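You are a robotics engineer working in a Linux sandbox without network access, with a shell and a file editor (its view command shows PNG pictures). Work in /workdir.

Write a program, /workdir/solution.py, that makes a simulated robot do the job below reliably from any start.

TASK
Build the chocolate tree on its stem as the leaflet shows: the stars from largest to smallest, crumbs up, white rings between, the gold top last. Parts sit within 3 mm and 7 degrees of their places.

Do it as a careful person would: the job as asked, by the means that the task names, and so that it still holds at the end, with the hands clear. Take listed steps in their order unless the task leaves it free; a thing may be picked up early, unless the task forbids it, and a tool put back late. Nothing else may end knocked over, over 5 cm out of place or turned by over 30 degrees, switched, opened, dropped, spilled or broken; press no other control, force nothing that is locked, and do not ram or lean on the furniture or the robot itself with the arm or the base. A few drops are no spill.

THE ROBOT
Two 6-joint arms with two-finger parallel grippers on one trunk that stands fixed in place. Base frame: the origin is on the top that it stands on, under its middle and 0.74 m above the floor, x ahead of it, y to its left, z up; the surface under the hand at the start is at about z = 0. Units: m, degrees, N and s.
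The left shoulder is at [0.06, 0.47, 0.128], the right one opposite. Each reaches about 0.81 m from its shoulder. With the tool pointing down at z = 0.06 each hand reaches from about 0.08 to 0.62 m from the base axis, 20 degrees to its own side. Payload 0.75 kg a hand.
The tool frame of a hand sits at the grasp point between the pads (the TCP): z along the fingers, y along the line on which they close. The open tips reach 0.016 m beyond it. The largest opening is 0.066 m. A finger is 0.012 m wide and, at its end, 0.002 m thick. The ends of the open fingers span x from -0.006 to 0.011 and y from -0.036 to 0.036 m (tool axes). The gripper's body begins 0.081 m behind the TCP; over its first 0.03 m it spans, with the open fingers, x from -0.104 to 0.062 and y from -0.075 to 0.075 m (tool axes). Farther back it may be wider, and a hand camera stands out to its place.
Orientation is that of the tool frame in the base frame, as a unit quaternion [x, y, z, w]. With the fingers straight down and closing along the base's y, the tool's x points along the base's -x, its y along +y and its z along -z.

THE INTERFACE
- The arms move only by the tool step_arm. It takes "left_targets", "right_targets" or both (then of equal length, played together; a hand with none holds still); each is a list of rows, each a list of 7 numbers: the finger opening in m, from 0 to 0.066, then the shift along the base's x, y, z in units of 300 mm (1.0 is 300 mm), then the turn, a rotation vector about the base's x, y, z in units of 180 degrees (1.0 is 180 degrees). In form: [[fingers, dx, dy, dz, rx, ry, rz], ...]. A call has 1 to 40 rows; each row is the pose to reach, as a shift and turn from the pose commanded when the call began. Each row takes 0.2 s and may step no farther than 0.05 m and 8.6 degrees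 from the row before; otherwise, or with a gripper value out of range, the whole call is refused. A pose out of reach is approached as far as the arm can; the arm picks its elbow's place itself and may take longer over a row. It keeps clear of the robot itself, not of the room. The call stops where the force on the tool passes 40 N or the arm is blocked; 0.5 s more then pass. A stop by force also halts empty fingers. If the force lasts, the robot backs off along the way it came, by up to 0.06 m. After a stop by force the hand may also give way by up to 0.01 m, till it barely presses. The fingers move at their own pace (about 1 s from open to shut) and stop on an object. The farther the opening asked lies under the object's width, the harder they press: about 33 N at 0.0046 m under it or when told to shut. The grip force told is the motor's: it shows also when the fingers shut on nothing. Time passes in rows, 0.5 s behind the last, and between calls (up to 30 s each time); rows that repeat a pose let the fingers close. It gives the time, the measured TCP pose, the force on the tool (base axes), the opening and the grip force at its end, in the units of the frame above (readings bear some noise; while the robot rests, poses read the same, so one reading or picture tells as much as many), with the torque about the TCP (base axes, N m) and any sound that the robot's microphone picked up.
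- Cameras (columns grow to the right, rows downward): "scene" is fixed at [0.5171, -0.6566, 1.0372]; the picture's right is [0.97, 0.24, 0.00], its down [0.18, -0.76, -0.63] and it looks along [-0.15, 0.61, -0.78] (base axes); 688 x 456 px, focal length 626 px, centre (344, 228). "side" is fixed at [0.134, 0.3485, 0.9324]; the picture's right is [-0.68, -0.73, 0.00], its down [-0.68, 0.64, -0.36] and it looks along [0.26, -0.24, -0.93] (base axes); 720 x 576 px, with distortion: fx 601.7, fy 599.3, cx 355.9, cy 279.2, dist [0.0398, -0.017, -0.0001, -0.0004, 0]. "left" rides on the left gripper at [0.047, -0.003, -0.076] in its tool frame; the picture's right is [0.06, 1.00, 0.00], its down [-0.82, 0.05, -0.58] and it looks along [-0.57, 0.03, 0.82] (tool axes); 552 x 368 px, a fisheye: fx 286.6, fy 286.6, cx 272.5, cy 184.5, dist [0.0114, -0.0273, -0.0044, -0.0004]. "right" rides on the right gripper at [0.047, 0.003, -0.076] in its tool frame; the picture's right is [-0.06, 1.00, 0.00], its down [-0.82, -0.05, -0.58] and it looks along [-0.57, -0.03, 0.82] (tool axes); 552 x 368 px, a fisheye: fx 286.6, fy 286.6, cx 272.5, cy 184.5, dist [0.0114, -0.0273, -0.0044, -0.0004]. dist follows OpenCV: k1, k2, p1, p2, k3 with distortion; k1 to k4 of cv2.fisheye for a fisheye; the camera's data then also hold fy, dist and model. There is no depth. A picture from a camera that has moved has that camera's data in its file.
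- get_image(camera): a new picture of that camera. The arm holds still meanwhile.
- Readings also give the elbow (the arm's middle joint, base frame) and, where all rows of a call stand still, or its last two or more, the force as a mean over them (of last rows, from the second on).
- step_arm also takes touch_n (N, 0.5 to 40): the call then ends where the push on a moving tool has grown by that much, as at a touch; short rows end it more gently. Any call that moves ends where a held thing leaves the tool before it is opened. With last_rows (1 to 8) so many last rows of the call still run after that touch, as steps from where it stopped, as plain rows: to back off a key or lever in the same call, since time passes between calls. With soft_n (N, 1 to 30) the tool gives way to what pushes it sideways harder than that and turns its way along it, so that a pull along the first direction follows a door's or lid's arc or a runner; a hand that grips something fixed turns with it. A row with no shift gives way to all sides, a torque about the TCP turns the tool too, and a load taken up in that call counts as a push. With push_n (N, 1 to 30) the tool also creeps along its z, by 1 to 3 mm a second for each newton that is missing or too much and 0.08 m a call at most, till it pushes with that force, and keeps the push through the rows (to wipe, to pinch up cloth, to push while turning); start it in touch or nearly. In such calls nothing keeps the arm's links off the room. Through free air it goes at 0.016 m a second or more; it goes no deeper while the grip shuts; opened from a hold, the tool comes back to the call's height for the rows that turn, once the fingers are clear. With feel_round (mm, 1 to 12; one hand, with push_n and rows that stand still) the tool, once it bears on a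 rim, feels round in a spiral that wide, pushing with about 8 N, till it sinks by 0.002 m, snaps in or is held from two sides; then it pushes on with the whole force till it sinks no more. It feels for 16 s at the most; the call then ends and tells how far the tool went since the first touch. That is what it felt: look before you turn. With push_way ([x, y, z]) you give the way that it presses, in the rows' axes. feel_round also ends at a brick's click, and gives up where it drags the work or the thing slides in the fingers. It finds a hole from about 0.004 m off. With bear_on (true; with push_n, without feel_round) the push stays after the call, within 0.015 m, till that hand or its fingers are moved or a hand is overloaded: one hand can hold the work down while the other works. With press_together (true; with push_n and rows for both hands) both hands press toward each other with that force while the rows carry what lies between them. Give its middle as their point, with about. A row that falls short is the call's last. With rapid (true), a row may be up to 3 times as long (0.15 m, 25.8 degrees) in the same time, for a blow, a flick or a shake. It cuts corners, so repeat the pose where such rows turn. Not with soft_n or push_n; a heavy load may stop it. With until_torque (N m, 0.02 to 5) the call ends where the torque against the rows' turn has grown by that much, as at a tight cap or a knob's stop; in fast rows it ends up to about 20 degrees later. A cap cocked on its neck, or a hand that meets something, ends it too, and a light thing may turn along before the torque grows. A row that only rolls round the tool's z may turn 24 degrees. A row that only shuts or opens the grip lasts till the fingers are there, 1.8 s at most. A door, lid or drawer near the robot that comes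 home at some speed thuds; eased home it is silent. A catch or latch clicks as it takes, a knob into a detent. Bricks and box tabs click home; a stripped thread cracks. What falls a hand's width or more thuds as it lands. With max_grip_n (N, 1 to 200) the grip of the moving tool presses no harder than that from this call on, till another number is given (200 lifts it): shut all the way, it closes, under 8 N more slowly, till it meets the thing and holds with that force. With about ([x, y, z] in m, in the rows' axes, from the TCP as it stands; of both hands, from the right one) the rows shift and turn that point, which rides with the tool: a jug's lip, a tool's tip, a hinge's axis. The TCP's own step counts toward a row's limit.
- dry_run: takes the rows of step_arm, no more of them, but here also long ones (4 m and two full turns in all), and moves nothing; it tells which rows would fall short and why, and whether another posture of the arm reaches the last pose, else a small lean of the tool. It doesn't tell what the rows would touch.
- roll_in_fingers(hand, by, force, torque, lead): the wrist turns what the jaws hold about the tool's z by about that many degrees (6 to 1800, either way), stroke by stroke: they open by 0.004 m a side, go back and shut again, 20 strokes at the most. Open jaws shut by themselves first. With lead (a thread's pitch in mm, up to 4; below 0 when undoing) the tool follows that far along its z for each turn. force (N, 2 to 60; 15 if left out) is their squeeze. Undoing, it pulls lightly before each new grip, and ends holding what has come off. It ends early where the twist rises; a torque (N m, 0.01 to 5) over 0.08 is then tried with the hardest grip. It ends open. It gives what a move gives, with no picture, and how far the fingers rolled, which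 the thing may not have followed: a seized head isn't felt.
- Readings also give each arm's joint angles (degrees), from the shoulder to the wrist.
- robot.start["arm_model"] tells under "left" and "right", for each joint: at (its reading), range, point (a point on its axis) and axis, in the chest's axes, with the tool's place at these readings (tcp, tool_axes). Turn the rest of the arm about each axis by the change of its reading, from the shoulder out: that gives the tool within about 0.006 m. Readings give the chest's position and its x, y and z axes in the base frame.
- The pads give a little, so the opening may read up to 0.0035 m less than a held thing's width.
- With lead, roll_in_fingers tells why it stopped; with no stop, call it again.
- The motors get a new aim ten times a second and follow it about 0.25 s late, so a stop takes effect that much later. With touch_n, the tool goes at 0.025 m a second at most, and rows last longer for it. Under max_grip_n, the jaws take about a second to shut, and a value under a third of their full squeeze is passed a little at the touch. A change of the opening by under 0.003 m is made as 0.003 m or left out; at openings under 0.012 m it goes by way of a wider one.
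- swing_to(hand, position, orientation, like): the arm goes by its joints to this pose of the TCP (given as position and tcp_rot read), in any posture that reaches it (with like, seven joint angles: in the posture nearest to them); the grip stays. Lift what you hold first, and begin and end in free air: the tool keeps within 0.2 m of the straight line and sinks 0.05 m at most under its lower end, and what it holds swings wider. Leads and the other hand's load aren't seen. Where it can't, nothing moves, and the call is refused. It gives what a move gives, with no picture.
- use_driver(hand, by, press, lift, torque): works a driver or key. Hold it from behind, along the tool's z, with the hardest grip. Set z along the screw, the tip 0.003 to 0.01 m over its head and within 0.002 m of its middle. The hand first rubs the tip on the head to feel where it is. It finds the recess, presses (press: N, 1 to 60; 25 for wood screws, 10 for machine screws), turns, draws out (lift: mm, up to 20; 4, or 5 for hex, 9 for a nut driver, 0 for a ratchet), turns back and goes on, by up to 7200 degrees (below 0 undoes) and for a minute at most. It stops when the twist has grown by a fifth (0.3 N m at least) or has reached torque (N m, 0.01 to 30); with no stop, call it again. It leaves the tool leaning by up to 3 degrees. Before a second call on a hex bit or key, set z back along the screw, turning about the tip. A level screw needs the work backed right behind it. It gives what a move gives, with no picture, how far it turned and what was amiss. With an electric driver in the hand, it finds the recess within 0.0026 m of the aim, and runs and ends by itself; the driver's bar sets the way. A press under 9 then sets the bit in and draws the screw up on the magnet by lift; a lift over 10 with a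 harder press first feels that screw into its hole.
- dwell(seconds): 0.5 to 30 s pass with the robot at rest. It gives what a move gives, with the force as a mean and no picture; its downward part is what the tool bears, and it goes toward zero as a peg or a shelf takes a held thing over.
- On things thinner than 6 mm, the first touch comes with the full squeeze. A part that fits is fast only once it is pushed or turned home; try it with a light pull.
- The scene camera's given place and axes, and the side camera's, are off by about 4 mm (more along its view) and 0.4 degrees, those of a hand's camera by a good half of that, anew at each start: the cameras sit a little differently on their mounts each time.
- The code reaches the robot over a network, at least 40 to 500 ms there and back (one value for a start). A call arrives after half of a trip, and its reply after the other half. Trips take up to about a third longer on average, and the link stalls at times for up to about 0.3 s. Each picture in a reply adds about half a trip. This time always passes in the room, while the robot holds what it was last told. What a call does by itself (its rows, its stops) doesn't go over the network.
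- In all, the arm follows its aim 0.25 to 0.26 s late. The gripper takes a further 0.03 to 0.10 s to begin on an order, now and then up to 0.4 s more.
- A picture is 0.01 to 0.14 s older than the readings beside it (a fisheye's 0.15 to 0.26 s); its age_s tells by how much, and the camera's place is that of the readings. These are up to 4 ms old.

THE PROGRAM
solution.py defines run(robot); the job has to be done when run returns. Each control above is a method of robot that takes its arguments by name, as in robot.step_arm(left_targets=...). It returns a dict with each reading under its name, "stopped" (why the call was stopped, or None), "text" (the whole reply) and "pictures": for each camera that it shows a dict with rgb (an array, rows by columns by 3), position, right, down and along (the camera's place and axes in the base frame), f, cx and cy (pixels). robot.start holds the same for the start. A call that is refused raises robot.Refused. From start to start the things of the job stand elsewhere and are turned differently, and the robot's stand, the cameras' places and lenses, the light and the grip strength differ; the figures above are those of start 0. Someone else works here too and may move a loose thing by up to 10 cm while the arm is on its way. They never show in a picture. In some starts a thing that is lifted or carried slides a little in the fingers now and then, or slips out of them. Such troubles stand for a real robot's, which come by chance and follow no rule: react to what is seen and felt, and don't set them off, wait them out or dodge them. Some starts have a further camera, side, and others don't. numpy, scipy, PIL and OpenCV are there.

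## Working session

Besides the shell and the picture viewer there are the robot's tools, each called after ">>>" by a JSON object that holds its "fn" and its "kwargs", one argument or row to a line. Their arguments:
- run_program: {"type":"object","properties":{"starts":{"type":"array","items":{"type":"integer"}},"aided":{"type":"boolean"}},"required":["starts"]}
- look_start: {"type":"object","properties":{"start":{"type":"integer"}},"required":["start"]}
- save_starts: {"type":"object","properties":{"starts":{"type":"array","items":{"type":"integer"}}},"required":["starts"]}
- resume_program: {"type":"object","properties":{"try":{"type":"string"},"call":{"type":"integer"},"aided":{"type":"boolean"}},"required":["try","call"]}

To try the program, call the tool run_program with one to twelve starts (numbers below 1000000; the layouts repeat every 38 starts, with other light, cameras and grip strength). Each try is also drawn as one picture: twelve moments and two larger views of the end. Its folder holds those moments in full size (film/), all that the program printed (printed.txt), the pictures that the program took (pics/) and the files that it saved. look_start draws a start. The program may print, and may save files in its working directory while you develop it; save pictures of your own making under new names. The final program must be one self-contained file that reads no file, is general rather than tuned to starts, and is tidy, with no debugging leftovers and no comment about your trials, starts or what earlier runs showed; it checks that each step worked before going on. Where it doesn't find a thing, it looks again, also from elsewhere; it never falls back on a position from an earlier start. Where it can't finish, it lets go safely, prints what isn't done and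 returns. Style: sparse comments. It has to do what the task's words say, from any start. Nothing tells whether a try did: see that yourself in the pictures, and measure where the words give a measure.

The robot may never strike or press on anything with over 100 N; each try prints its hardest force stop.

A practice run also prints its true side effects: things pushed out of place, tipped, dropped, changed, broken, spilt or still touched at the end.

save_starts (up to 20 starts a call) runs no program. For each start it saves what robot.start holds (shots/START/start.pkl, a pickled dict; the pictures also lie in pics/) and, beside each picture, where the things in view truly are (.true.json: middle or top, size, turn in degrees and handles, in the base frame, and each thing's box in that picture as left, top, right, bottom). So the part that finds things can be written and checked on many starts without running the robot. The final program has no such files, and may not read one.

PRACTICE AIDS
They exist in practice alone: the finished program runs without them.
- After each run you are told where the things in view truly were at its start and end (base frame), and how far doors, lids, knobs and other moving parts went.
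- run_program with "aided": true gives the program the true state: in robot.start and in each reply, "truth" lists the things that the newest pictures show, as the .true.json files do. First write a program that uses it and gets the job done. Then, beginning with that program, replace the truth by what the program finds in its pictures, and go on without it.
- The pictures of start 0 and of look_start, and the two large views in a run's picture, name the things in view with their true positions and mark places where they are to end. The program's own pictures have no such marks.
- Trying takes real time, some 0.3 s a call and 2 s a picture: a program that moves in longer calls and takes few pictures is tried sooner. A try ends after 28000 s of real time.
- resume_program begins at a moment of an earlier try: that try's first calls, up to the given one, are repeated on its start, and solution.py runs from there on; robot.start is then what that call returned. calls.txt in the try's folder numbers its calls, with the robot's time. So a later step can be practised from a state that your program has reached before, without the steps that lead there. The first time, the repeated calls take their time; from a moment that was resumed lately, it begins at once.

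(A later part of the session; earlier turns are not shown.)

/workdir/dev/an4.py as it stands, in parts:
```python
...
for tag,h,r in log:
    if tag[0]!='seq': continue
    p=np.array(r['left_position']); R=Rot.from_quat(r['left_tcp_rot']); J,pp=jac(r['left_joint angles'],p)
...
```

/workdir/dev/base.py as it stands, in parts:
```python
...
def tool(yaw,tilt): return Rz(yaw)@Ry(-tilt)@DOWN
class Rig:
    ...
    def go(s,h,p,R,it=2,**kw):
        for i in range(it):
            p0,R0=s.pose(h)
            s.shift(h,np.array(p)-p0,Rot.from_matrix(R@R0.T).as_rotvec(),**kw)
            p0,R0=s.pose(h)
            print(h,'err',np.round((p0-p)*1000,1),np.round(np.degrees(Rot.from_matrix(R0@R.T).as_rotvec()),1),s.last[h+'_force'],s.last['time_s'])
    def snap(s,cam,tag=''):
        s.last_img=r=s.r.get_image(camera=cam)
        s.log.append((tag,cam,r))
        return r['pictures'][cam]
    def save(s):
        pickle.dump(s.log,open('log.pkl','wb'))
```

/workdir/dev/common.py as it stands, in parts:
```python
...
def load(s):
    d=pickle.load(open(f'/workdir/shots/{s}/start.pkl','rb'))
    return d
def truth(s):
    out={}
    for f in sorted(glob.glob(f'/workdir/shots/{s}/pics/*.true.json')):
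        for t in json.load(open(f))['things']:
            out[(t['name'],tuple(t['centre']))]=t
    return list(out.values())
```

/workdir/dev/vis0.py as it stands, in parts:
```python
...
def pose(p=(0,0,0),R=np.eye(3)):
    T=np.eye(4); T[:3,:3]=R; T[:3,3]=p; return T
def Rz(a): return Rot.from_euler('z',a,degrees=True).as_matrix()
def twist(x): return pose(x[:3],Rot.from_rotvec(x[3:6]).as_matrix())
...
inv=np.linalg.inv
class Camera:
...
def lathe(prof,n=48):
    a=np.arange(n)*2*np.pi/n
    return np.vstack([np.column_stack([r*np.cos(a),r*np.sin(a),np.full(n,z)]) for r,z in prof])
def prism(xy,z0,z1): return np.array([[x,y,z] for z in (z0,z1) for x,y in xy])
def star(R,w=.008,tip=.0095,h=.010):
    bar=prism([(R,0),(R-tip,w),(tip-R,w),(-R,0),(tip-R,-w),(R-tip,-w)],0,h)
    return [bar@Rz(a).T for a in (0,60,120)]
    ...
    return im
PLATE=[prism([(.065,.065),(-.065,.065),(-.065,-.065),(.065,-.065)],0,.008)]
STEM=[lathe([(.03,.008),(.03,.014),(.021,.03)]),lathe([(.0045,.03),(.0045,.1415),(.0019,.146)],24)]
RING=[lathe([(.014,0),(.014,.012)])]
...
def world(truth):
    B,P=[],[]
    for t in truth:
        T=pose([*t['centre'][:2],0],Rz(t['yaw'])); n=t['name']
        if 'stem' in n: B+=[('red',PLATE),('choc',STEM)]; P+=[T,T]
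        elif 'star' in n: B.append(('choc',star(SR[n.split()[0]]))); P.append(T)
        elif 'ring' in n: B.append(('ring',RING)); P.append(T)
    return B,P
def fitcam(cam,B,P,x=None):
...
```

```bash
cd /workdir/dev; sed -i "s/if tag\[0\]!='seq'/if tag[:1]!=('seq',)/" an4.py; python3 an4.py
```

```text
[2, 0, 0] [-0.21  0.27 -0.34  0.    0.07 -0.21] [-0.12  0.08 -0.41  0.02  0.07 -0.16] [0.08 1.9  2.35 0.11 0.58 0.03]
[2, 0, 0] [-0.21  0.27 -0.35  0.    0.07 -0.21] [-0.1  -0.11 -0.13 -0.02 -0.13 -0.1 ] [0.12 0.95 2.61 0.12 1.35 0.01]
[2, 0, 0] [-0.21  0.27 -0.35  0.    0.07 -0.21] [-0.23 -0.   -0.36 -0.02 -0.   -0.19] [0.16 1.   2.97 0.17 1.46 0.01]
[2, 0, 0] [-0.21  0.27 -0.35  0.01  0.07 -0.21] [-0.38  0.11 -0.55 -0.01  0.08 -0.42] [ 0.08  0.68  3.46  0.11  1.93 -0.02]
[2, 0, 0] [-0.21  0.28 -0.35  0.01  0.08 -0.21] [-0.12  0.22 -0.23  0.    0.   -0.12] [-0.11  1.13  3.6  -0.05  1.78 -0.01]
[-2, 0, 0] [ 0.21 -0.28  0.35 -0.01 -0.08  0.21] [-0.01  0.01 -0.04  0.    0.02 -0.01] [ 0.14  0.56  2.46  0.11  1.36 -0.05]
[-2, 0, 0] [ 0.21 -0.27  0.35 -0.01 -0.08  0.21] [ 0.08  0.07 -0.09  0.04  0.13  0.23] [-0.47 -0.48 -1.51 -0.22 -0.79 -0.06]
[-2, 0, 0] [ 0.21 -0.27  0.35 -0.   -0.08  0.21] [ 0.19 -0.03  0.19  0.04 -0.05  0.19] [-0.39 -0.56 -2.75 -0.17 -1.55 -0.01]
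[-2, 0, 0] [ 0.21 -0.27  0.35 -0.   -0.08  0.21] [ 0.17 -0.01  0.41 -0.09  0.01  0.18] [-0.19 -0.09 -3.09 -0.1  -1.97 -0.03]
[-2, 0, 0] [ 0.21 -0.27  0.35 -0.   -0.07  0.21] [ 0.21 -0.08  0.31  0.04 -0.12  0.1 ] [ 0.07 -0.31 -3.82  0.06 -2.39 -0.02]
[-2, 0, 0] [ 0.21 -0.27  0.34 -0.   -0.07  0.21] [ 0.14 -0.18  0.27  0.04  0.02  0.24] [-0.15 -0.22 -3.46 -0.01 -2.19 -0.01]
[-2, 0, 0] [ 0.21 -0.27  0.34 -0.   -0.07  0.22] [ 0.33 -0.44  0.45 -0.05 -0.11  0.19] [-0.1   0.05 -3.66  0.01 -2.49 -0.02]
[-2, 0, 0] [ 0.22 -0.27  0.34 -0.   -0.07  0.22] [ 0.15 -0.27  0.32 -0.   -0.05  0.15] [-0.12  0.05 -3.44 -0.03 -2.27 -0.04]
[0, 0, 0] [-0.  0.  0.  0.  0. -0.] [ 0.   -0.03  0.03 -0.   -0.01  0.  ] [-0.44 -0.06 -3.55 -0.17 -2.32  0.03]
[0, 0, 0] [-0.  0.  0.  0.  0. -0.] [ 0.   -0.03  0.03 -0.   -0.01  0.  ] [ 0.08 -0.29 -3.31  0.06 -2.05 -0.  ]
[0, 2, 0] [-0.21 -0.27  0.34  0.   -0.07 -0.21] [ 0.02 -0.19  0.2  -0.   -0.01  0.02] [-0.15  0.13 -3.47 -0.07 -2.36 -0.01]
[0, 2, 0] [-0.21 -0.27  0.34  0.   -0.07 -0.21] [-0.01 -0.25  0.43 -0.   -0.18 -0.01] [-0.    0.07 -3.43  0.07 -2.37  0.  ]
[0, 2, 0] [-0.21 -0.27  0.34  0.   -0.07 -0.21] [-0.15 -0.28  0.27  0.    0.01 -0.15] [ 0.22  0.16 -3.45  0.13 -2.45 -0.  ]
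[0, 2, 0] [-0.22 -0.27  0.34  0.   -0.07 -0.22] [-0.25 -0.38  0.57  0.   -0.19 -0.25] [-0.11 -0.27 -3.71 -0.01 -2.25  0.06]
[0, 2, 0] [-0.22 -0.27  0.33  0.   -0.07 -0.22] [-0.16 -0.21  0.18  0.    0.03 -0.16] [ 0.18 -0.38 -3.98  0.09 -2.46  0.  ]
[0, 2, 0] [-0.22 -0.27  0.33  0.   -0.07 -0.22] [-0.34 -0.2   0.21  0.01 -0.01 -0.34] [ 0.17  0.17 -2.84  0.12 -2.08  0.05]
[0, -2, 0] [ 0.22  0.27 -0.33 -0.    0.07  0.22] [-0.02 -0.03 -0.02  0.    0.05 -0.02] [-0.28 -0.05 -2.46 -0.12 -1.53  0.02]
[0, -2, 0] [ 0.22  0.27 -0.33 -0.    0.07  0.22] [ 0.02 -0.07  0.07 -0.04 -0.11  0.03] [-0.    0.5   0.2   0.01 -0.05 -0.02]
[0, -2, 0] [ 0.22  0.27 -0.33 -0.    0.07  0.22] [ 0.32  0.02  0.02 -0.01 -0.03  0.47] [-0.41  1.3   2.62 -0.17  1.1  -0.  ]
[0, -2, 0] [ 0.22  0.27 -0.33 -0.    0.07  0.22] [ 0.21  0.01 -0.47  0.08  0.05  0.05] [-0.24  0.9   3.35 -0.1   1.65 -0.02]
[0, -2, 0] [ 0.22  0.27 -0.34 -0.01  0.07  0.22] [ 0.28  0.14 -0.31 -0.05  0.06  0.33] [-0.6   0.83  3.6  -0.21  1.9   0.  ]
[0, -2, 0] [ 0.21  0.27 -0.34 -0.01  0.07  0.21] [ 0.06  0.36 -0.37 -0.    0.01  0.06] [ 0.01  0.82  3.71  0.04  1.99 -0.04]
[0, -2, 0] [ 0.21  0.27 -0.34 -0.01  0.07  0.21] [ 0.2   0.25 -0.52 -0.01  0.27  0.2 ] [-0.04  0.49  3.3   0.03  1.87 -0.05]
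[0, -2, 0] [ 0.21  0.28 -0.34 -0.01  0.07  0.21] [ 0.28  0.19 -0.16  0.05 -0.18  0.23] [ 0.12  0.9   3.29  0.17  1.67 -0.01]
[0, 0, -3] [-0.    0.03  0.54 -0.   -0.57  0.  ] [-0.01  0.12 -0.12  0.   -0.01 -0.01] [-0.16 -0.31  0.73  0.02  0.89  0.04]
[0, 0, -3] [-0.    0.03  0.53 -0.   -0.57  0.  ] [ 0.05 -0.01  0.29 -0.08 -0.75  0.06] [ 0.02 -1.64 -1.41  0.03  0.07 -0.  ]
[0, 0, -3] [-0.    0.04  0.53 -0.   -0.56  0.  ] [ 0.03  0.02  0.47 -0.   -0.49  0.19] [-0.04 -1.7  -1.73  0.04 -0.12  0.  ]
[0, 0, -3] [-0.    0.04  0.52 -0.   -0.56  0.  ] [-0.03  0.09  0.59  0.   -0.69 -0.18] [-0.21 -1.42 -1.44 -0.07 -0.03 -0.01]
[0, 0, -3] [-0.    0.05  0.51 -0.   -0.56  0.  ] [ 0.05 -0.04  0.53 -0.   -0.49  0.2 ] [-0.31 -1.51 -1.65 -0.13 -0.14 -0.  ]
[0, 0, -3] [-0.    0.06  0.51 -0.   -0.56  0.01] [-0.01  0.12  0.42  0.   -0.55 -0.16] [-0.22 -1.35 -1.41 -0.03 -0.05  0.02]
[0, 0, -3] [-0.    0.06  0.5  -0.   -0.56  0.01] [ 0.02 -0.07  0.7  -0.   -0.63  0.03] [-0.2  -1.79 -1.84 -0.1  -0.11 -0.  ]
[0, 0, -3] [-0.    0.07  0.49 -0.   -0.56  0.01] [-0.04  0.13  0.28  0.   -0.41 -0.04] [ 0.17 -1.37 -1.55  0.12 -0.18  0.01]
[0, 0, -10] [-0.    0.28  1.58 -0.   -1.86  0.02] [ 0.03  0.26  1.58 -0.   -1.84  0.05] [-0.08 -1.32 -1.2  -0.02  0.04 -0.03]
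[0, 0, -10] [-0.    0.34  1.51 -0.   -1.85  0.02] [-0.01  0.42  1.52 -0.   -1.94  0.01] [-0.03 -1.67 -1.65  0.04 -0.07  0.  ]
[0, 0, -10] [-0.    0.4   1.44 -0.   -1.84  0.02] [ 0.01  0.43  1.49 -0.01 -1.91  0.03] [-0.31 -1.25 -1.23 -0.11 -0.02  0.01]
[0, 0, 3] [ 0.   -0.12 -0.43  0.    0.55 -0.01] [-0.    0.    0.05  0.05  0.05  0.14] [ 0.01 -0.5  -0.41  0.07 -0.25 -0.  ]
[0, 0, 3] [ 0.   -0.12 -0.43  0.    0.55 -0.01] [ 0.02  0.12 -0.14 -0.04  0.79  0.02] [-0.06  1.15  2.94  0.08  1.24  0.02]
[0, 0, 3] [ 0.   -0.12 -0.44  0.    0.55 -0.01] [-0.04 -0.03 -0.32  0.1   0.56 -0.06] [-0.08  1.13  2.52  0.06  0.95  0.03]
[0, 0, 3] [ 0.   -0.11 -0.44  0.    0.55 -0.01] [ 0.02 -0.01 -0.35 -0.06  0.52  0.03] [-0.23  1.66  2.6  -0.05  0.7   0.02]
[0, 0, 3] [ 0.   -0.11 -0.45  0.    0.55 -0.01] [ 0.01 -0.02 -0.56  0.    0.58  0.  ] [-0.33  1.41  2.71 -0.14  0.94 -0.01]
[0, 0, 3] [ 0.   -0.1  -0.45  0.    0.55 -0.01] [ 0.05 -0.04 -0.26 -0.11  0.35  0.06] [0.02 1.78 2.44 0.09 0.57 0.  ]
[0, 0, 3] [ 0.   -0.1  -0.45  0.    0.55 -0.01] [ 0.04  0.02 -0.38 -0.06  0.51  0.05] [-0.27  1.66  2.12 -0.06  0.39 -0.01]
[0, 0, 3] [ 0.   -0.1  -0.46  0.    0.55 -0.01] [-0.   -0.   -0.6   0.05  0.71 -0.02] [0.07 2.17 2.29 0.09 0.25 0.  ]
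[0, 0, 10] [ 0.   -0.27 -1.59  0.    1.85 -0.02] [-0.01  0.06 -1.73 -0.01  1.93 -0.02] [-0.17  1.87  1.27  0.01 -0.35  0.03]
[0, 0, 10] [ 0.   -0.21 -1.65  0.    1.86 -0.02] [-0.   -0.02 -1.75  0.05  1.87 -0.03] [ 0.29  1.97  1.11  0.25 -0.49  0.  ]
[-0.48 -0.69 -5.66  0.23  4.38 -0.05] [ 0.  0. -0.]
[ 0.05  1.38  3.74  0.15  2.22 -0.  ] [0.23 0.08 0.35] [65.6, 8.2, 0.0, 83.9, -0.2, 88.3, 65.3]
[ 0.89  0.91  3.49 -0.22  2.47  0.03] [-0.05  0.28  0.13] [51.6, 23.3, 0.0, 58.8, 16.1, 109.6, 56.4]
[ 2.07  1.32  3.43 -0.14  2.93  0.04] [ 0.42  0.15 -0.46] [44.1, 38.6, 0.0, 37.7, 28.9, 125.3, 56.6]
[ 0.23  0.01 -3.07  0.24 -2.   -0.  ] [-0.17 -0.23  0.39] [55.5, -0.1, 0.0, 94.7, 0.8, 86.5, 10.3]
[ 0.23  0.66  2.87 -0.11  1.91  0.09] [-0.1   0.25  0.09] [53.0, 23.3, 0.0, 58.5, 2.9, 117.5, 8.6]
[-0.16  0.06 -3.39 -0.14 -2.29  0.02] [0.06 0.18 0.53] [43.3, 4.9, 0.0, 88.7, 0.5, 87.6, -46.7]
[-0.51  0.56  3.1   0.18  2.21 -0.07] [ 0.37  0.45 -0.35] [54.4, 22.4, 0.0, 59.7, -12.1, 113.0, -39.7]
[-0.16  0.01  2.13 -0.02  2.17 -0.02] [ 0.11 -0.04  0.33] [65.6, 28.2, 0.0, 53.7, 0.2, 99.9, 111.1]
[-1.27 -0.73 -4.47  0.14 -3.43  0.01] [ 0.34 -0.24  0.26] [51.3, 21.2, 0.0, 63.7, 19.4, 93.4, 98.5]
[-1.05 -0.09 -3.44 -0.03 -2.75  0.01] [ 0.4   0.07 -0.1 ] [52.1, 17.3, 0.0, 68.3, 11.6, 79.1, 140.9]
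[ 0.37  0.79 -1.49  0.2  -1.52  0.03] [ 0.15  0.17 -0.52] [53.5, 15.8, 0.0, 70.3, 0.4, 74.8, 175.3]
[-0.38 -0.01 -3.68 -0.01 -2.95  0.02] [ 0.06  0.17 -0.29] [64.3, 10.4, 0.0, 80.1, 2.4, 91.6, 64.8]
[ 0.65 -1.36 -2.86 -0.18 -1.6   0.01] [-0.    0.08 -0.08] [55.2, 22.4, 0.0, 59.8, -19.2, 103.2, -83.6]
[ 0.26 -0.19 -2.86  0.06 -1.57  0.04] [-0.27  0.04 -0.28] [61.2, -19.2, 0.0, 124.3, -7.8, 57.4, 19.5]
[-0.19  0.53  2.73  0.15  1.6   0.04] [ 0.24 -0.21 -0.17] [58.0, -9.4, 0.0, 120.3, -9.8, 40.4, 18.7]
[ 0.29 -1.53 -1.78 -0.09 -0.27  0.03] [-0.1  -0.24  0.18] [58.7, -7.0, 0.0, 130.0, -59.7, 12.6, 68.2]
[-0.17 -0.19  2.41  0.18  0.94  0.03] [0.22 0.16 0.19] [57.5, 0.2, 0.0, 123.9, -50.6, 12.0, 57.6]
[ 0.31  0.66 -2.3  -0.26 -0.95 -0.08] [ 0.25  0.24 -0.13] [60.5, -12.6, 0.0, 135.6, -57.0, 14.3, 66.2]
[-0.48 -1.04 -1.18 -0.02  0.41  0.05] [-0.3  -0.2   0.11] [61.8, -6.4, 0.0, 144.5, -120.1, 14.9, 132.7]
[-0.04 -0.03  2.2   0.05  0.31 -0.1 ] [0.04 0.16 0.38] [59.7, 2.1, 0.0, 138.7, -86.4, 9.5, 96.5]
[ 0.06 -0.44  2.33  0.06  0.48 -0.08] [ 0.44 -0.02 -0.05] [58.2, 7.4, 0.0, 132.0, -78.2, 8.7, 88.4]
[ 0.07 -0.83 -1.12 -0.02 -0.2  -0.01] [ 0.09  0.15 -0.15] [65.6, -10.4, 0.0, 123.0, 2.1, 84.9, 6.0]
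[0.08 0.62 3.04 0.04 1.73 0.02] [-0.19  0.08  0.12] [65.5, 10.3, 0.0, 120.9, 2.5, 79.8, 3.8]
[ 0.05  0.22  2.84  0.2   1.31 -0.01] [ 0.09  0.19 -0.16] [25.8, 6.9, 0.0, 107.5, -1.5, 94.8, -3.6]
[-0.03 -1.   -0.91  0.07  0.26  0.  ] [0.21 0.11 0.42] [25.8, 16.0, 0.0, 111.2, -2.1, 82.0, -3.7]
[ 0.2   0.1  -1.87  0.08 -0.95 -0.03] [0.16 0.14 0.11] [20.6, -17.7, 0.0, 153.2, 7.0, 25.9, -15.2]
[-0.22  0.3   2.47  0.02  1.45  0.08] [-0.01  0.09  0.16] [27.9, -5.8, 0.0, 131.8, 0.9, 33.8, -2.8]
[-0.08  0.22  2.83  0.06  1.65  0.05] [0.32 0.45 0.05] [28.5, 7.4, 0.0, 124.1, 0.5, 28.3, -1.9]
[0.02 1.27 3.68 0.09 2.25 0.02] [-0.05 -0.02 -0.04] [28.8, 42.3, 0.0, 66.3, -0.2, 101.0, -1.1]
```

```bash
cd /workdir/dev; python3 - <<'E'
import re
s=open('vis0.py').read()
s=s.replace("tip=.0095","tip=.009").replace("(.065,-.065)],0,.008)","(.065,-.065)],.001,.010)").replace("STEM=[lathe([(.03,.008),(.03,.014),(.021,.03)]),lathe([(.0045,.03),(.0045,.1415),(.0019,.146)],24)]","STEM=[lathe([(.034,.01),(.034,.0155),(.025,.029)]),lathe([(.005,.03),(.005,.14),(.002,.146)],24)]")
open('vis0.py','w').write(s)
E
cat > an5.py <<'E'
from vis0 import *; from common import *; from sheet import sheet
np.set_printoptions(suppress=True,linewidth=200,precision=1)
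for s in range(0,38):
    d=load(s); B,P=world(truth(s))
    for h in ('left','right'):
        cam=Camera(d['pictures'][h]); best=None
        for a,b in [(0,0),(.06,0),(-.06,0),(0,.06),(0,-.06)]:
            try: x,r,vis,ps=fitcam(cam,B,P,np.array([0,0,0,a,b,0.]))
            except Exception as e: continue
            sc=(abs(r)<.7).sum()
            if best is None or sc>best[0]: best=(sc,x,r)
        if best is None: continue
        sc,x,r=best
        Tt=pose(d[h+'_position'],Rot.from_quat(d[h+'_tcp_rot']).as_matrix())
        X=inv(Tt)@cam.T; Ct=cam.T@twist(x); Ttrue=Ct@inv(X)
        q0=d[h+'_joint angles'][0]*(-1 if h=='left' else 1)
        if sc>130 and sc>.65*len(r): print(s,h[0],sc,len(r),'tcp',(Ttrue-Tt)[:3,3]*1e3,'rot waist',Rz(-q0)@np.degrees(Rot.from_matrix((Ct@inv(cam.T))[:3,:3]).as_rotvec()),'X',X[:3,3]*1e3,cam.f,cam.c,cam.rgb.shape[:2])
E
time python3 an5.py
```

```text
0 l 177 272 tcp [-1.4  0.4  1.4] rot waist [-0.7 -1.7  0.8] X [ 47.1  -3.9 -75.3] [286.6 286.6] [272.5 184.5] (368, 552)
1 l 251 297 tcp [ 5.5  4.4 -1.5] rot waist [ 3.2  0.8 -1.8] X [ 47.2  -1.8 -75.2] [286.6 286.6] [272.5 184.5] (368, 552)
3 l 133 182 tcp [16.9  7.  -0.5] rot waist [ 2.3  3.5 -3. ] X [ 47.9  -3.2 -75. ] [286.6 286.6] [272.5 184.5] (368, 552)
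3 r 159 221 tcp [5.4 9.6 1.1] rot waist [-0.6 -1.8  0.6] X [ 47.4   3.5 -75. ] [286.6 286.6] [272.5 184.5] (368, 552)
4 l 237 303 tcp [4.5 8.2 3.2] rot waist [-1.4  2.7 -1. ] X [ 45.9  -2.5 -75. ] [286.6 286.6] [272.5 184.5] (368, 552)
5 l 177 257 tcp [5.1 8.5 1. ] rot waist [ 0.5  2.5 -1.4] X [ 47.2  -2.4 -75.1] [286.6 286.6] [272.5 184.5] (368, 552)
5 r 168 256 tcp [-1.6 -3.2 -4. ] rot waist [-1.1  0.3 -0.9] X [ 46.6   3.4 -74.8] [286.6 286.6] [272.5 184.5] (368, 552)
6 l 149 186 tcp [ 3.1 -1.9 -4.6] rot waist [-0.8 -0.6  3.1] X [ 46.8  -4.1 -75.2] [286.6 286.6] [272.5 184.5] (368, 552)
7 l 172 226 tcp [-2.6 -0.6  1.3] rot waist [-0.7 -1.3  2.2] X [ 47.9  -3.2 -75. ] [286.6 286.6] [272.5 184.5] (368, 552)
8 l 143 218 tcp [3.9 1.4 1.3] rot waist [0.5 0.6 1.9] X [ 48.   -3.5 -75.3] [286.6 286.6] [272.5 184.5] (368, 552)
9 l 154 211 tcp [ 6.4 -9.4 -1.7] rot waist [ 1.  -0.4  0.7] X [ 46.2  -3.7 -75.1] [286.6 286.6] [272.5 184.5] (368, 552)
10 l 237 298 tcp [-0.4 -1.1  4.1] rot waist [-2.1 -1.7 -0. ] X [ 48.   -2.4 -75.2] [286.6 286.6] [272.5 184.5] (368, 552)
14 l 158 226 tcp [ 4.7 -2.8 -6.2] rot waist [ 0.1 -0.6 -0.6] X [ 47.9  -2.  -75.2] [286.6 286.6] [272.5 184.5] (368, 552)
14 r 284 412 tcp [-0.6 -1.8  2.5] rot waist [3.6 0.8 2.4] X [ 46.9   3.7 -75.1] [286.6 286.6] [272.5 184.5] (368, 552)
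15 l 233 275 tcp [-2.9  9.7  9.4] rot waist [-2.2  1.6 -5. ] X [ 48.2  -2.5 -75. ] [286.6 286.6] [272.5 184.5] (368, 552)
15 r 139 191 tcp [ 3.  -7.9 -3.1] rot waist [-0.   1.8  1.2] X [ 47.2   3.5 -75.2] [286.6 286.6] [272.5 184.5] (368, 552)
16 l 172 264 tcp [4.6 7.6 0.6] rot waist [-2.8  1.6  2.6] X [ 46.   -2.5 -75. ] [286.6 286.6] [272.5 184.5] (368, 552)
17 l 284 351 tcp [-6.9 -4.5 -3.6] rot waist [ 0.3 -2.4  0.6] X [ 45.9  -2.7 -75.2] [286.6 286.6] [272.5 184.5] (368, 552)
17 r 204 274 tcp [-0.9 -0.2  0.8] rot waist [-0.9  0.6  1.1] X [ 46.7   2.1 -74.9] [286.6 286.6] [272.5 184.5] (368, 552)
18 l 143 204 tcp [-3.9 -0.8  6.1] rot waist [-4.8 -1.5 -1.3] X [ 47.9  -2.9 -75. ] [286.6 286.6] [272.5 184.5] (368, 552)
19 l 132 161 tcp [ 0.3 -3.6 -1.4] rot waist [ 4.6 -1.4 -2. ] X [ 46.2  -3.7 -75.2] [286.6 286.6] [272.5 184.5] (368, 552)
20 l 357 417 tcp [-4.6 -3.1  4.9] rot waist [-0.8 -2.2  0.3] X [ 47.1  -2.  -75.3] [286.6 286.6] [272.5 184.5] (368, 552)
20 r 163 227 tcp [-3.8 -4.9  5. ] rot waist [ 3.   0.4 -2.4] X [ 46.2   3.3 -75.3] [286.6 286.6] [272.5 184.5] (368, 552)
21 l 232 287 tcp [1.6 1.2 2.4] rot waist [ 3.4 -0.2 -2.4] X [ 47.3  -4.  -75.3] [286.6 286.6] [272.5 184.5] (368, 552)
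21 r 210 293 tcp [ 4.2 -2.6 -3.4] rot waist [-1.9  0.6  2. ] X [ 47.8   2.4 -75.2] [286.6 286.6] [272.5 184.5] (368, 552)
23 l 140 209 tcp [3.2 2.3 1.4] rot waist [-0.3 -0.5 -0.5] X [ 47.3  -3.2 -75.1] [286.6 286.6] [272.5 184.5] (368, 552)
24 l 381 477 tcp [-6.5 -0.1 -3.6] rot waist [ 0.8 -1.   2.7] X [ 47.5  -3.7 -75.2] [286.6 286.6] [272.5 184.5] (368, 552)
24 r 138 210 tcp [ 0.7 -0.5 -0.3] rot waist [-2.3 -0.5 -2.2] X [ 47.9   2.7 -74.8] [286.6 286.6] [272.5 184.5] (368, 552)
26 l 215 304 tcp [-1.1 -2.4  3.8] rot waist [-3.8 -2.  -0.3] X [ 48.   -2.2 -75. ] [286.6 286.6] [272.5 184.5] (368, 552)
26 r 285 386 tcp [-3.  -3.8  5.9] rot waist [ 4.3  1.  -0.4] X [ 46.9   3.8 -74.9] [286.6 286.6] [272.5 184.5] (368, 552)
27 l 303 392 tcp [-0.4 -1.7  3.1] rot waist [ 0.6 -2.2 -1. ] X [ 48.   -3.3 -74.9] [286.6 286.6] [272.5 184.5] (368, 552)
27 r 160 212 tcp [ 4.3 -2.6  4. ] rot waist [-3.2  0.7  1.8] X [ 48.5   3.1 -74.2] [286.6 286.6] [272.5 184.5] (368, 552)
28 l 209 256 tcp [-0.8  1.9  2.5] rot waist [ 0.4 -0.2  0.5] X [ 45.9  -2.4 -75.1] [286.6 286.6] [272.5 184.5] (368, 552)
28 r 182 256 tcp [-3.8  1.5  1.2] rot waist [-1.9 -1.5 -3.1] X [ 46.7   2.1 -74.9] [286.6 286.6] [272.5 184.5] (368, 552)
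29 l 251 306 tcp [ 3.   2.7 -0.8] rot waist [ 1.1  1.2 -3.4] X [ 47.   -1.9 -75. ] [286.6 286.6] [272.5 184.5] (368, 552)
30 l 137 173 tcp [13.6  2.1 -0.8] rot waist [-1.8  2.6  0.1] X [ 46.2  -2.1 -74.9] [286.6 286.6] [272.5 184.5] (368, 552)
31 l 200 245 tcp [-1.2 -4.2  2.1] rot waist [ 0.9 -1.5  5. ] X [ 47.9  -2.6 -75.2] [286.6 286.6] [272.5 184.5] (368, 552)
31 r 137 181 tcp [-0.2 -4.3 -0.9] rot waist [-0.9 -1.7  2.8] X [ 47.4   3.7 -74.9] [286.6 286.6] [272.5 184.5] (368, 552)
32 l 143 208 tcp [5.1 0.9 1.2] rot waist [-0.8  1.5 -1.7] X [ 47.6  -1.8 -75.1] [286.6 286.6] [272.5 184.5] (368, 552)
33 l 192 239 tcp [ 3.9 -4.2 -1.8] rot waist [ 0.7 -0.6  1.2] X [ 46.4  -2.1 -75.1] [286.6 286.6] [272.5 184.5] (368, 552)
34 l 207 290 tcp [ 5.   3.1 -1.9] rot waist [1.4 0.  0.1] X [ 46.5  -4.  -74.9] [286.6 286.6] [272.5 184.5] (368, 552)
34 r 215 317 tcp [2.4 0.7 2.2] rot waist [ 0.3 -0.3  1.3] X [ 47.4   2.2 -74.9] [286.6 286.6] [272.5 184.5] (368, 552)
37 l 241 346 tcp [8.4 7.3 4.2] rot waist [1.1 3.7 1. ] X [ 47.5  -3.6 -74.9] [286.6 286.6] [272.5 184.5] (368, 552)
37 r 254 345 tcp [-3.6 11.2  5.7] rot waist [-0.3 -3.4 -2.6] X [ 47.5   2.6 -75. ] [286.6 286.6] [272.5 184.5] (368, 552)
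real	0m48.307s
user	0m47.866s
sys	0m0.563s
```

```bash
cd /workdir; cat dev/base.py > solution.py; cat >> solution.py <<'E'
import time
def run(robot):
    g=Rig(robot); t0=time.time()
    S=np.array([t['centre'] for t in robot.start['truth'] if 'stem' in t['name']][0])*[1,1,0]
    def view(h,pt,yaw,tilt,dist):
        R=tool(yaw,tilt); al=R@[-.57,0,.82]
        g.go(h,np.array(pt)-al*dist-R@[.047,0,-.076],R,it=1)
        g.log.append(('move',h,g.last)); g.snap(h,'')
    g.go('right',[.25,-.33,.25],tool(40,0),it=1)
    for h,sg in (('left',-1),('right',1)):
        for yaw,tilt,d,off in [(50,0,.3,[0,0,.06]),(0,0,.26,[0,0,.06]),(90,0,.26,[0,0,.06]),(50,-25,.3,[0,0,.06]),(50,-10,.4,[0,-.12*sg,.06]),(50,0,.3,[-.05,-.15*sg,0]),(50,15,.24,[0,0,.08]),(80,15,.26,[0,0,.03]),(80,15,.24,[0,0,-.01]),(50,15,.24,[0,0,-.01]),(50,15,.27,[0,0,.03]),(50,15,.27,[0,0,.08])]:
            view(h,S+off,yaw*sg,tilt,d)
        g.go(h,[.25,-.33*sg,.25],tool(40*sg,0),it=1)
    print('real',time.time()-t0, time.process_time())
    g.save()
E
```

```text
(no output)
```

>>> {"fn": "run_program", "kwargs": {
  "starts": [3,15,37],
  "aided": true
}}

```text
start 3: the program ran to its end; ended at 52 s after 51 calls; force stops 0; side effects: none; picture: runs/007_start3/film.png
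truly, at the start (base frame, m): chocolate tree stem middle [0.219, -0.019, 0.073], turned -99.0 degrees; largest chocolate star middle [0.239, 0.133, 0.006], turned -94.0 degrees; white chocolate ring middle [0.344, 0.134, 0.006], turned 146.0 degrees; large chocolate star middle [0.236, -0.179, 0.006], turned -91.0 degrees; white chocolate ring middle [0.351, -0.067, 0.006], turned -64.0 degrees; medium chocolate star middle [0.161, 0.297, 0.006], turned -80.0 degrees; white chocolate ring middle [0.325, 0.205, 0.006], turned -107.0 degrees; small chocolate star middle [0.103, -0.314, 0.006], turned -65.0 degrees; white chocolate ring middle [0.378, -0.187, 0.006], turned -111.0 degrees; smallest chocolate star middle [0.279, 0.337, 0.006], turned -92.0 degrees; gold tree top middle [0.303, -0.31, 0.026], turned -110.0 degrees; tree leaflet middle [0.494, 0.07, 0.133], turned -87.0 degrees
truly, at the end (base frame, m): chocolate tree stem middle [0.219, -0.019, 0.073], turned -99.0 degrees; largest chocolate star middle [0.239, 0.133, 0.006], turned -94.0 degrees; white chocolate ring middle [0.344, 0.134, 0.006], turned 146.0 degrees; large chocolate star middle [0.236, -0.179, 0.006], turned -91.0 degrees; white chocolate ring middle [0.351, -0.067, 0.006], turned -64.0 degrees; medium chocolate star middle [0.161, 0.297, 0.006], turned -80.0 degrees; white chocolate ring middle [0.325, 0.205, 0.006], turned -107.0 degrees; small chocolate star middle [0.103, -0.314, 0.006], turned -65.0 degrees; white chocolate ring middle [0.378, -0.187, 0.006], turned -111.0 degrees; smallest chocolate star middle [0.279, 0.337, 0.006], turned -92.0 degrees; gold tree top middle [0.303, -0.31, 0.026], turned -110.0 degrees; tree leaflet middle [0.494, 0.07, 0.133], turned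 -87.0 degrees; pie dish middle [0.56, -0.53, 0.023], turned -90.0 degrees
right err [0.3 1.2 2.3] [ 0.4  0.6 -0.4] [5.6, 4.6, 4.6] 1.8
left err [-0.7 -2.5 -3.2] [0.4 0.6 0.3] [3.4, -14.2, 4.1] 4.0
left err [1.4 5.4 3.7] [ 0.2 -0.8 -0.5] [-1.9, 16.2, -7.0] 6.2
left err [-0.2 -4.6 -4.5] [1.1 1.6 0.6] [5.7, -15.4, 4.4] 9.5
left err [ 11.2  23.5 -22.8] [ -9.8  -3.9 -14.4] [-8.1, 24.0, -15.3] 11.2
left err [ 0.2 -1.7  2.4] [0.7 0.3 0.2] [4.2, -9.4, 7.2] 13.3
left err [-3.1  5.1  1.6] [ 0.4  0.2 -0.1] [1.8, -9.5, 3.1] 15.3
left err [-2.   3.3 -4.4] [ 0.6 -0.2 -0.4] [-2.5, 8.6, -2.5] 17.2
left err [ 1.8 -3.9 -1.8] [-0.2  1.1  0.5] [5.1, -10.7, 0.9] 18.9
left err [0.6 0.9 8.1] [-0.9 -0.2 -0.2] [1.0, -0.7, 4.4] 20.0
left err [-1.3  4.3 -4.8] [ 0.7 -0.3  0.1] [-1.6, 10.1, -1.0] 21.7
left err [ 1.5 -1.5 -7.9] [ 1.2 -0.2 -0.1] [-0.3, -0.1, -7.0] 23.0
left err [ 0.3 -1.1 -0.9] [-0.1 -0.   0.2] [0.2, -0.5, -5.3] 24.1
left err [-1.1 -3.3  6.6] [-0.7  0.6 -0.1] [0.7, -1.3, -5.7] 26.8
right err [ 0.4 -2.8 -1.2] [-0.3 -0.1  0.1] [-2.9, -9.2, -5.8] 29.1
right err [ 0.4  0.4 -1. ] [-0.7 -0.5  0.3] [-1.0, -13.0, -5.7] 31.4
right err [ 0.5  2.6 -2.7] [-0.8  1.5 -0.5] [4.8, 11.4, 2.9] 34.7
right err [  8.  -17.  -12.5] [ 5.2 -2.3  8.4] [-6.3, -17.0, -9.8] 36.6
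right err [-1.3  5.9  1.1] [0.5 0.1 0.1] [2.9, 7.5, 5.8] 38.6
right err [-2.6 -4.3  2.6] [-0.4 -0.2  0.4] [1.6, 6.3, 3.5] 40.5
right err [-2.9 -6.5 -5.3] [-0.3  0.  -0. ] [-1.3, -7.8, -2.0] 42.4
right err [3.2 4.5 0.8] [ 0.1  0.5 -0.1] [3.8, 8.1, 1.8] 44.1
right err [1.5 0.1 5.3] [ 0.9  0.1 -0.4] [1.2, 1.1, 4.1] 45.2
right err [-2.2 -4.2 -5. ] [-0.5 -0.2  0.6] [-1.0, -8.3, -1.6] 46.9
right err [ 1.9  1.4 -6. ] [-1.4  0.1 -0.3] [1.2, 0.8, -6.4] 48.1
right err [1.1 3.4 0.6] [ 0.2  0.  -0.1] [-0.4, 0.0, -5.9] 49.2
right err [-2.5 -0.3  1.7] [1.  0.4 0.1] [-0.4, -1.0, -6.6] 51.7
real 84.79236721992493 0.554881785

start 15: the program ran to its end; ended at 51 s after 51 calls; force stops 0; side effects: none; picture: runs/007_start15/film.png
truly, at the start (base frame, m): chocolate tree stem middle [0.286, 0.054, 0.073], turned 86.0 degrees; largest chocolate star middle [0.113, 0.189, 0.006], turned -63.0 degrees; white chocolate ring middle [0.246, 0.161, 0.006], turned -100.0 degrees; large chocolate star middle [0.235, -0.121, 0.006], turned -19.0 degrees; white chocolate ring middle [0.343, -0.081, 0.006], turned -93.0 degrees; medium chocolate star middle [0.251, 0.269, 0.006], turned -67.0 degrees; white chocolate ring middle [0.351, 0.186, 0.006], turned -80.0 degrees; small chocolate star middle [0.238, -0.277, 0.006], turned -16.0 degrees; white chocolate ring middle [0.326, -0.144, 0.006], turned -86.0 degrees; smallest chocolate star middle [0.234, 0.425, 0.006], turned -101.0 degrees; gold tree top middle [0.382, -0.169, 0.026], turned -97.0 degrees; tree leaflet middle [0.549, 0.132, 0.133], turned -106.0 degrees
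truly, at the end (base frame, m): chocolate tree stem middle [0.286, 0.054, 0.073], turned 86.0 degrees; largest chocolate star middle [0.113, 0.189, 0.006], turned -63.0 degrees; white chocolate ring middle [0.246, 0.161, 0.006], turned -100.0 degrees; large chocolate star middle [0.235, -0.121, 0.006], turned -19.0 degrees; white chocolate ring middle [0.343, -0.081, 0.006], turned -93.0 degrees; medium chocolate star middle [0.251, 0.269, 0.006], turned -67.0 degrees; white chocolate ring middle [0.351, 0.186, 0.006], turned -80.0 degrees; small chocolate star middle [0.238, -0.277, 0.006], turned -16.0 degrees; white chocolate ring middle [0.326, -0.144, 0.006], turned -86.0 degrees; smallest chocolate star middle [0.234, 0.425, 0.006], turned -101.0 degrees; gold tree top middle [0.382, -0.169, 0.026], turned -97.0 degrees; tree leaflet middle [0.549, 0.132, 0.133], turned -106.0 degrees; pie dish middle [0.56, -0.48, 0.023], turned -90.0 degrees
right err [1.5 1.3 5.7] [ 0.8  0.5 -0.4] [5.7, 4.3, 3.7] 2.2
left err [0.9 1.5 0.2] [0.2 0.8 0.1] [5.0, -9.3, 4.7] 4.3
left err [-0.6  1.9  1. ] [ 0.3 -1.  -0.1] [-3.2, 11.4, -4.9] 6.6
left err [ 0.5 -4.2 -3.6] [ 0.7  1.4 -0. ] [7.2, -10.1, 1.1] 9.9
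left err [  5.   16.4 -13.9] [-4.8 -2.5 -8. ] [-8.6, 15.0, -8.8] 11.7
left err [ 1.2 -5.4  4.3] [-0.3  0.3 -0.2] [4.3, -7.6, 5.8] 13.8
left err [-0.9  5.3  2.3] [ 0.1 -0.  -0.2] [2.6, -4.9, 4.1] 15.8
left err [-1.8  5.3 -4.5] [0.6 0.2 0.2] [-2.3, 6.2, -2.4] 17.7
left err [-1.1 -4.2  4.6] [-1.  -0.1 -0.1] [0.7, -0.5, 4.5] 19.4
left err [-0.4  1.6  1.5] [-0.   0.5 -0. ] [2.6, -0.7, 5.0] 20.4
left err [ 1.4 -2.1 -6.8] [ 0.6  0.1 -0. ] [3.5, -7.1, -2.1] 22.1
left err [ 0.9  2.9 -5.1] [ 1.2 -0.1  0. ] [-0.1, -1.0, -6.5] 23.3
left err [-1.2 -0.7  0. ] [-0.1  0.2  0.1] [0.6, -1.2, -5.7] 24.4
left err [ 0.3 -5.   5.2] [-1. -0.  0.] [-0.4, 0.7, -5.2] 26.4
right err [-0.1 -3.6 -5.4] [-0.3 -0.2  0.2] [-3.8, -11.7, -6.6] 29.1
right err [1.3 0.6 0.7] [-0.9 -0.7  0.3] [-2.3, -11.3, -2.3] 31.4
right err [-1.2  5.1 -9.7] [-1.5  1.8 -0.5] [9.8, 17.0, 5.2] 34.6
right err [ 18.5 -41.3 -45.4] [16.4 -6.  25.3] [-7.8, -15.9, -11.3] 35.9
right err [-2.1  1.6  3.9] [-0.9  0.8  0.3] [5.4, 12.3, 8.8] 37.9
right err [-1.2 -4.2  3.2] [-0.2  0.3 -0.6] [3.5, 8.6, 1.9] 39.8
right err [-4.9 -6.5 -5. ] [-0.2 -0.1  0.1] [-2.6, -10.2, -2.4] 41.7
right err [ 2.7  2.8 -0. ] [ 0.6  0.4 -0.1] [2.4, 5.3, 2.0] 43.3
right err [3.  0.9 7.9] [0.6 0.2 0. ] [1.2, 1.5, 3.9] 44.4
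right err [-2.6 -3.5 -4.7] [-1.  -0.1 -0. ] [-2.0, -10.1, -1.2] 46.0
right err [  2.8  -1.3 -10.1] [-1.2 -0.   0.1] [-0.5, 0.6, -5.7] 47.3
right err [-1.4  2.8  0.2] [-0.3  0.1  0.1] [1.4, 2.1, -5.6] 48.7
right err [ 0.2  5.5 11.2] [ 1.9 -0.8 -0.5] [4.4, 3.9, 2.6] 51.4
real 86.05564880371094 0.574226948

start 37: the program ran to its end; ended at 62 s after 51 calls; force stops 0; side effects: none; picture: runs/007_start37/film.png
truly, at the start (base frame, m): chocolate tree stem middle [0.257, 0.033, 0.073], turned -84.0 degrees; largest chocolate star middle [0.311, 0.196, 0.006], turned -90.0 degrees; white chocolate ring middle [0.397, 0.125, 0.006], turned -156.0 degrees; large chocolate star middle [0.288, -0.115, 0.006], turned 105.0 degrees; white chocolate ring middle [0.418, -0.024, 0.006], turned -87.0 degrees; medium chocolate star middle [0.169, 0.242, 0.006], turned -109.0 degrees; white chocolate ring middle [0.307, 0.306, 0.006], turned -105.0 degrees; small chocolate star middle [0.263, -0.286, 0.006], turned 128.0 degrees; white chocolate ring middle [0.425, -0.112, 0.006], turned -63.0 degrees; smallest chocolate star middle [0.458, 0.333, 0.006], turned -33.0 degrees; gold tree top middle [0.411, -0.222, 0.026], turned -124.0 degrees; tree leaflet middle [0.584, -0.052, 0.133], turned -95.0 degrees
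truly, at the end (base frame, m): chocolate tree stem middle [0.257, 0.033, 0.073], turned -84.0 degrees; largest chocolate star middle [0.311, 0.196, 0.006], turned -90.0 degrees; white chocolate ring middle [0.397, 0.125, 0.006], turned -156.0 degrees; large chocolate star middle [0.288, -0.115, 0.006], turned 105.0 degrees; white chocolate ring middle [0.418, -0.024, 0.006], turned -87.0 degrees; medium chocolate star middle [0.169, 0.242, 0.006], turned -109.0 degrees; white chocolate ring middle [0.307, 0.306, 0.006], turned -105.0 degrees; small chocolate star middle [0.263, -0.286, 0.006], turned 128.0 degrees; white chocolate ring middle [0.425, -0.112, 0.006], turned -63.0 degrees; smallest chocolate star middle [0.458, 0.333, 0.006], turned -33.0 degrees; gold tree top middle [0.411, -0.222, 0.026], turned -124.0 degrees
right err [4.3 1.8 3.2] [ 0.8  0.5 -0.1] [5.6, 4.2, 4.2] 2.1
left err [ 1.1 -0.2 -1.2] [0.5 0.9 0.5] [4.6, -11.4, 3.1] 4.4
left err [-0.9  3.1  2.4] [ 0.2 -1.4 -0.7] [-1.8, 10.6, -4.4] 7.0
left err [ 0.8 -4.9 -5.3] [1.  1.6 0.5] [6.3, -10.6, 1.4] 10.7
left err [  9.1  13.  -15. ] [-7.1 -3.5 -9.4] [-10.3, 21.2, -16.0] 13.0
left err [-2.8 -0.4  4.9] [ 1.5  1.2 -0.4] [3.2, -6.5, 5.8] 15.7
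left err [-2.1  5.8  2.2] [0.3 0.  0.3] [2.6, -5.6, 1.6] 18.1
left err [-1.9  5.5 -4.4] [ 0.1 -0.  -0.1] [-2.1, 6.6, -1.8] 20.4
left err [-0.4 -2.8  5.6] [-0.7  0.1  0.2] [-0.2, -0.3, 4.4] 22.6
left err [ 2.1  2.2 -0.1] [-0.2  0.3  0.2] [0.4, 0.4, 3.4] 24.0
left err [-0.8 -0.1 -2.8] [ 0.8 -0.1 -0.4] [-2.0, 6.4, -1.4] 26.1
left err [ 2.7 -0.6 -7.1] [ 0.9  0.2 -0. ] [0.9, -1.9, -6.2] 27.8
left err [-0.4 -0.6 -0.6] [-0.3 -0.   0.4] [-0.4, -2.9, -6.1] 29.2
left err [-2.6 -5.1  4.3] [-0.6  0.2  0.1] [2.1, -1.3, -4.9] 31.9
right err [-2.5 -1.7 -2.1] [-0.4 -0.3  0.6] [-3.3, -10.8, -6.2] 34.6
right err [ 2.1  0.2 -0.8] [-0.8 -0.7 -0.3] [-3.6, -17.8, -7.1] 37.2
right err [ 0.6  3.3 -5.3] [-1.5  1.7 -0.5] [6.7, 14.4, 3.5] 40.9
right err [ 10.1 -34.7 -31.1] [11.3 -4.3 18.7] [-5.2, -15.0, -6.7] 43.0
right err [3.5 5.2 1.5] [ 0.2 -0.3  0.3] [4.0, 11.0, 5.9] 45.4
right err [-2.6 -5.6  3.2] [-0.6  0.1  0.1] [1.6, 7.8, 3.1] 47.7
right err [-1.5 -5.2 -5.8] [-0.4  0.4 -0.1] [-1.9, -9.1, -2.1] 50.0
right err [-0.9  4.2 -0.5] [0.2 0.7 0. ] [4.6, 9.1, 1.3] 52.0
right err [ 1.8 -0.2  8. ] [ 1.3 -0.3 -0.1] [1.3, 1.7, 5.1] 53.5
right err [-1.8 -2.6 -4.6] [-0.7 -0.2  0.2] [-2.3, -9.8, -2.1] 55.5
right err [ 1.9  0.5 -9.9] [-1.4  0.1 -0.3] [0.9, 0.2, -6.3] 57.2
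right err [ 0.5  3.  -0.2] [0.2 0.1 0.1] [0.7, 0.9, -5.7] 58.7
right err [0.3 3.3 9.7] [ 1.4 -0.1 -0.1] [2.8, 2.5, -2.6] 61.7
real 96.37640714645386 0.583948581
```

```bash
cd /workdir; grep real runs/*/printed.txt; ls runs
```

```text
runs/007_start15/printed.txt:real 86.05564880371094 0.574226948
runs/007_start3/printed.txt:real 84.79236721992493 0.554881785
runs/007_start37/printed.txt:real 96.37640714645386 0.583948581
002_start1
004_start0
005_start0
006_start0
007_start15
007_start3
007_start37
```

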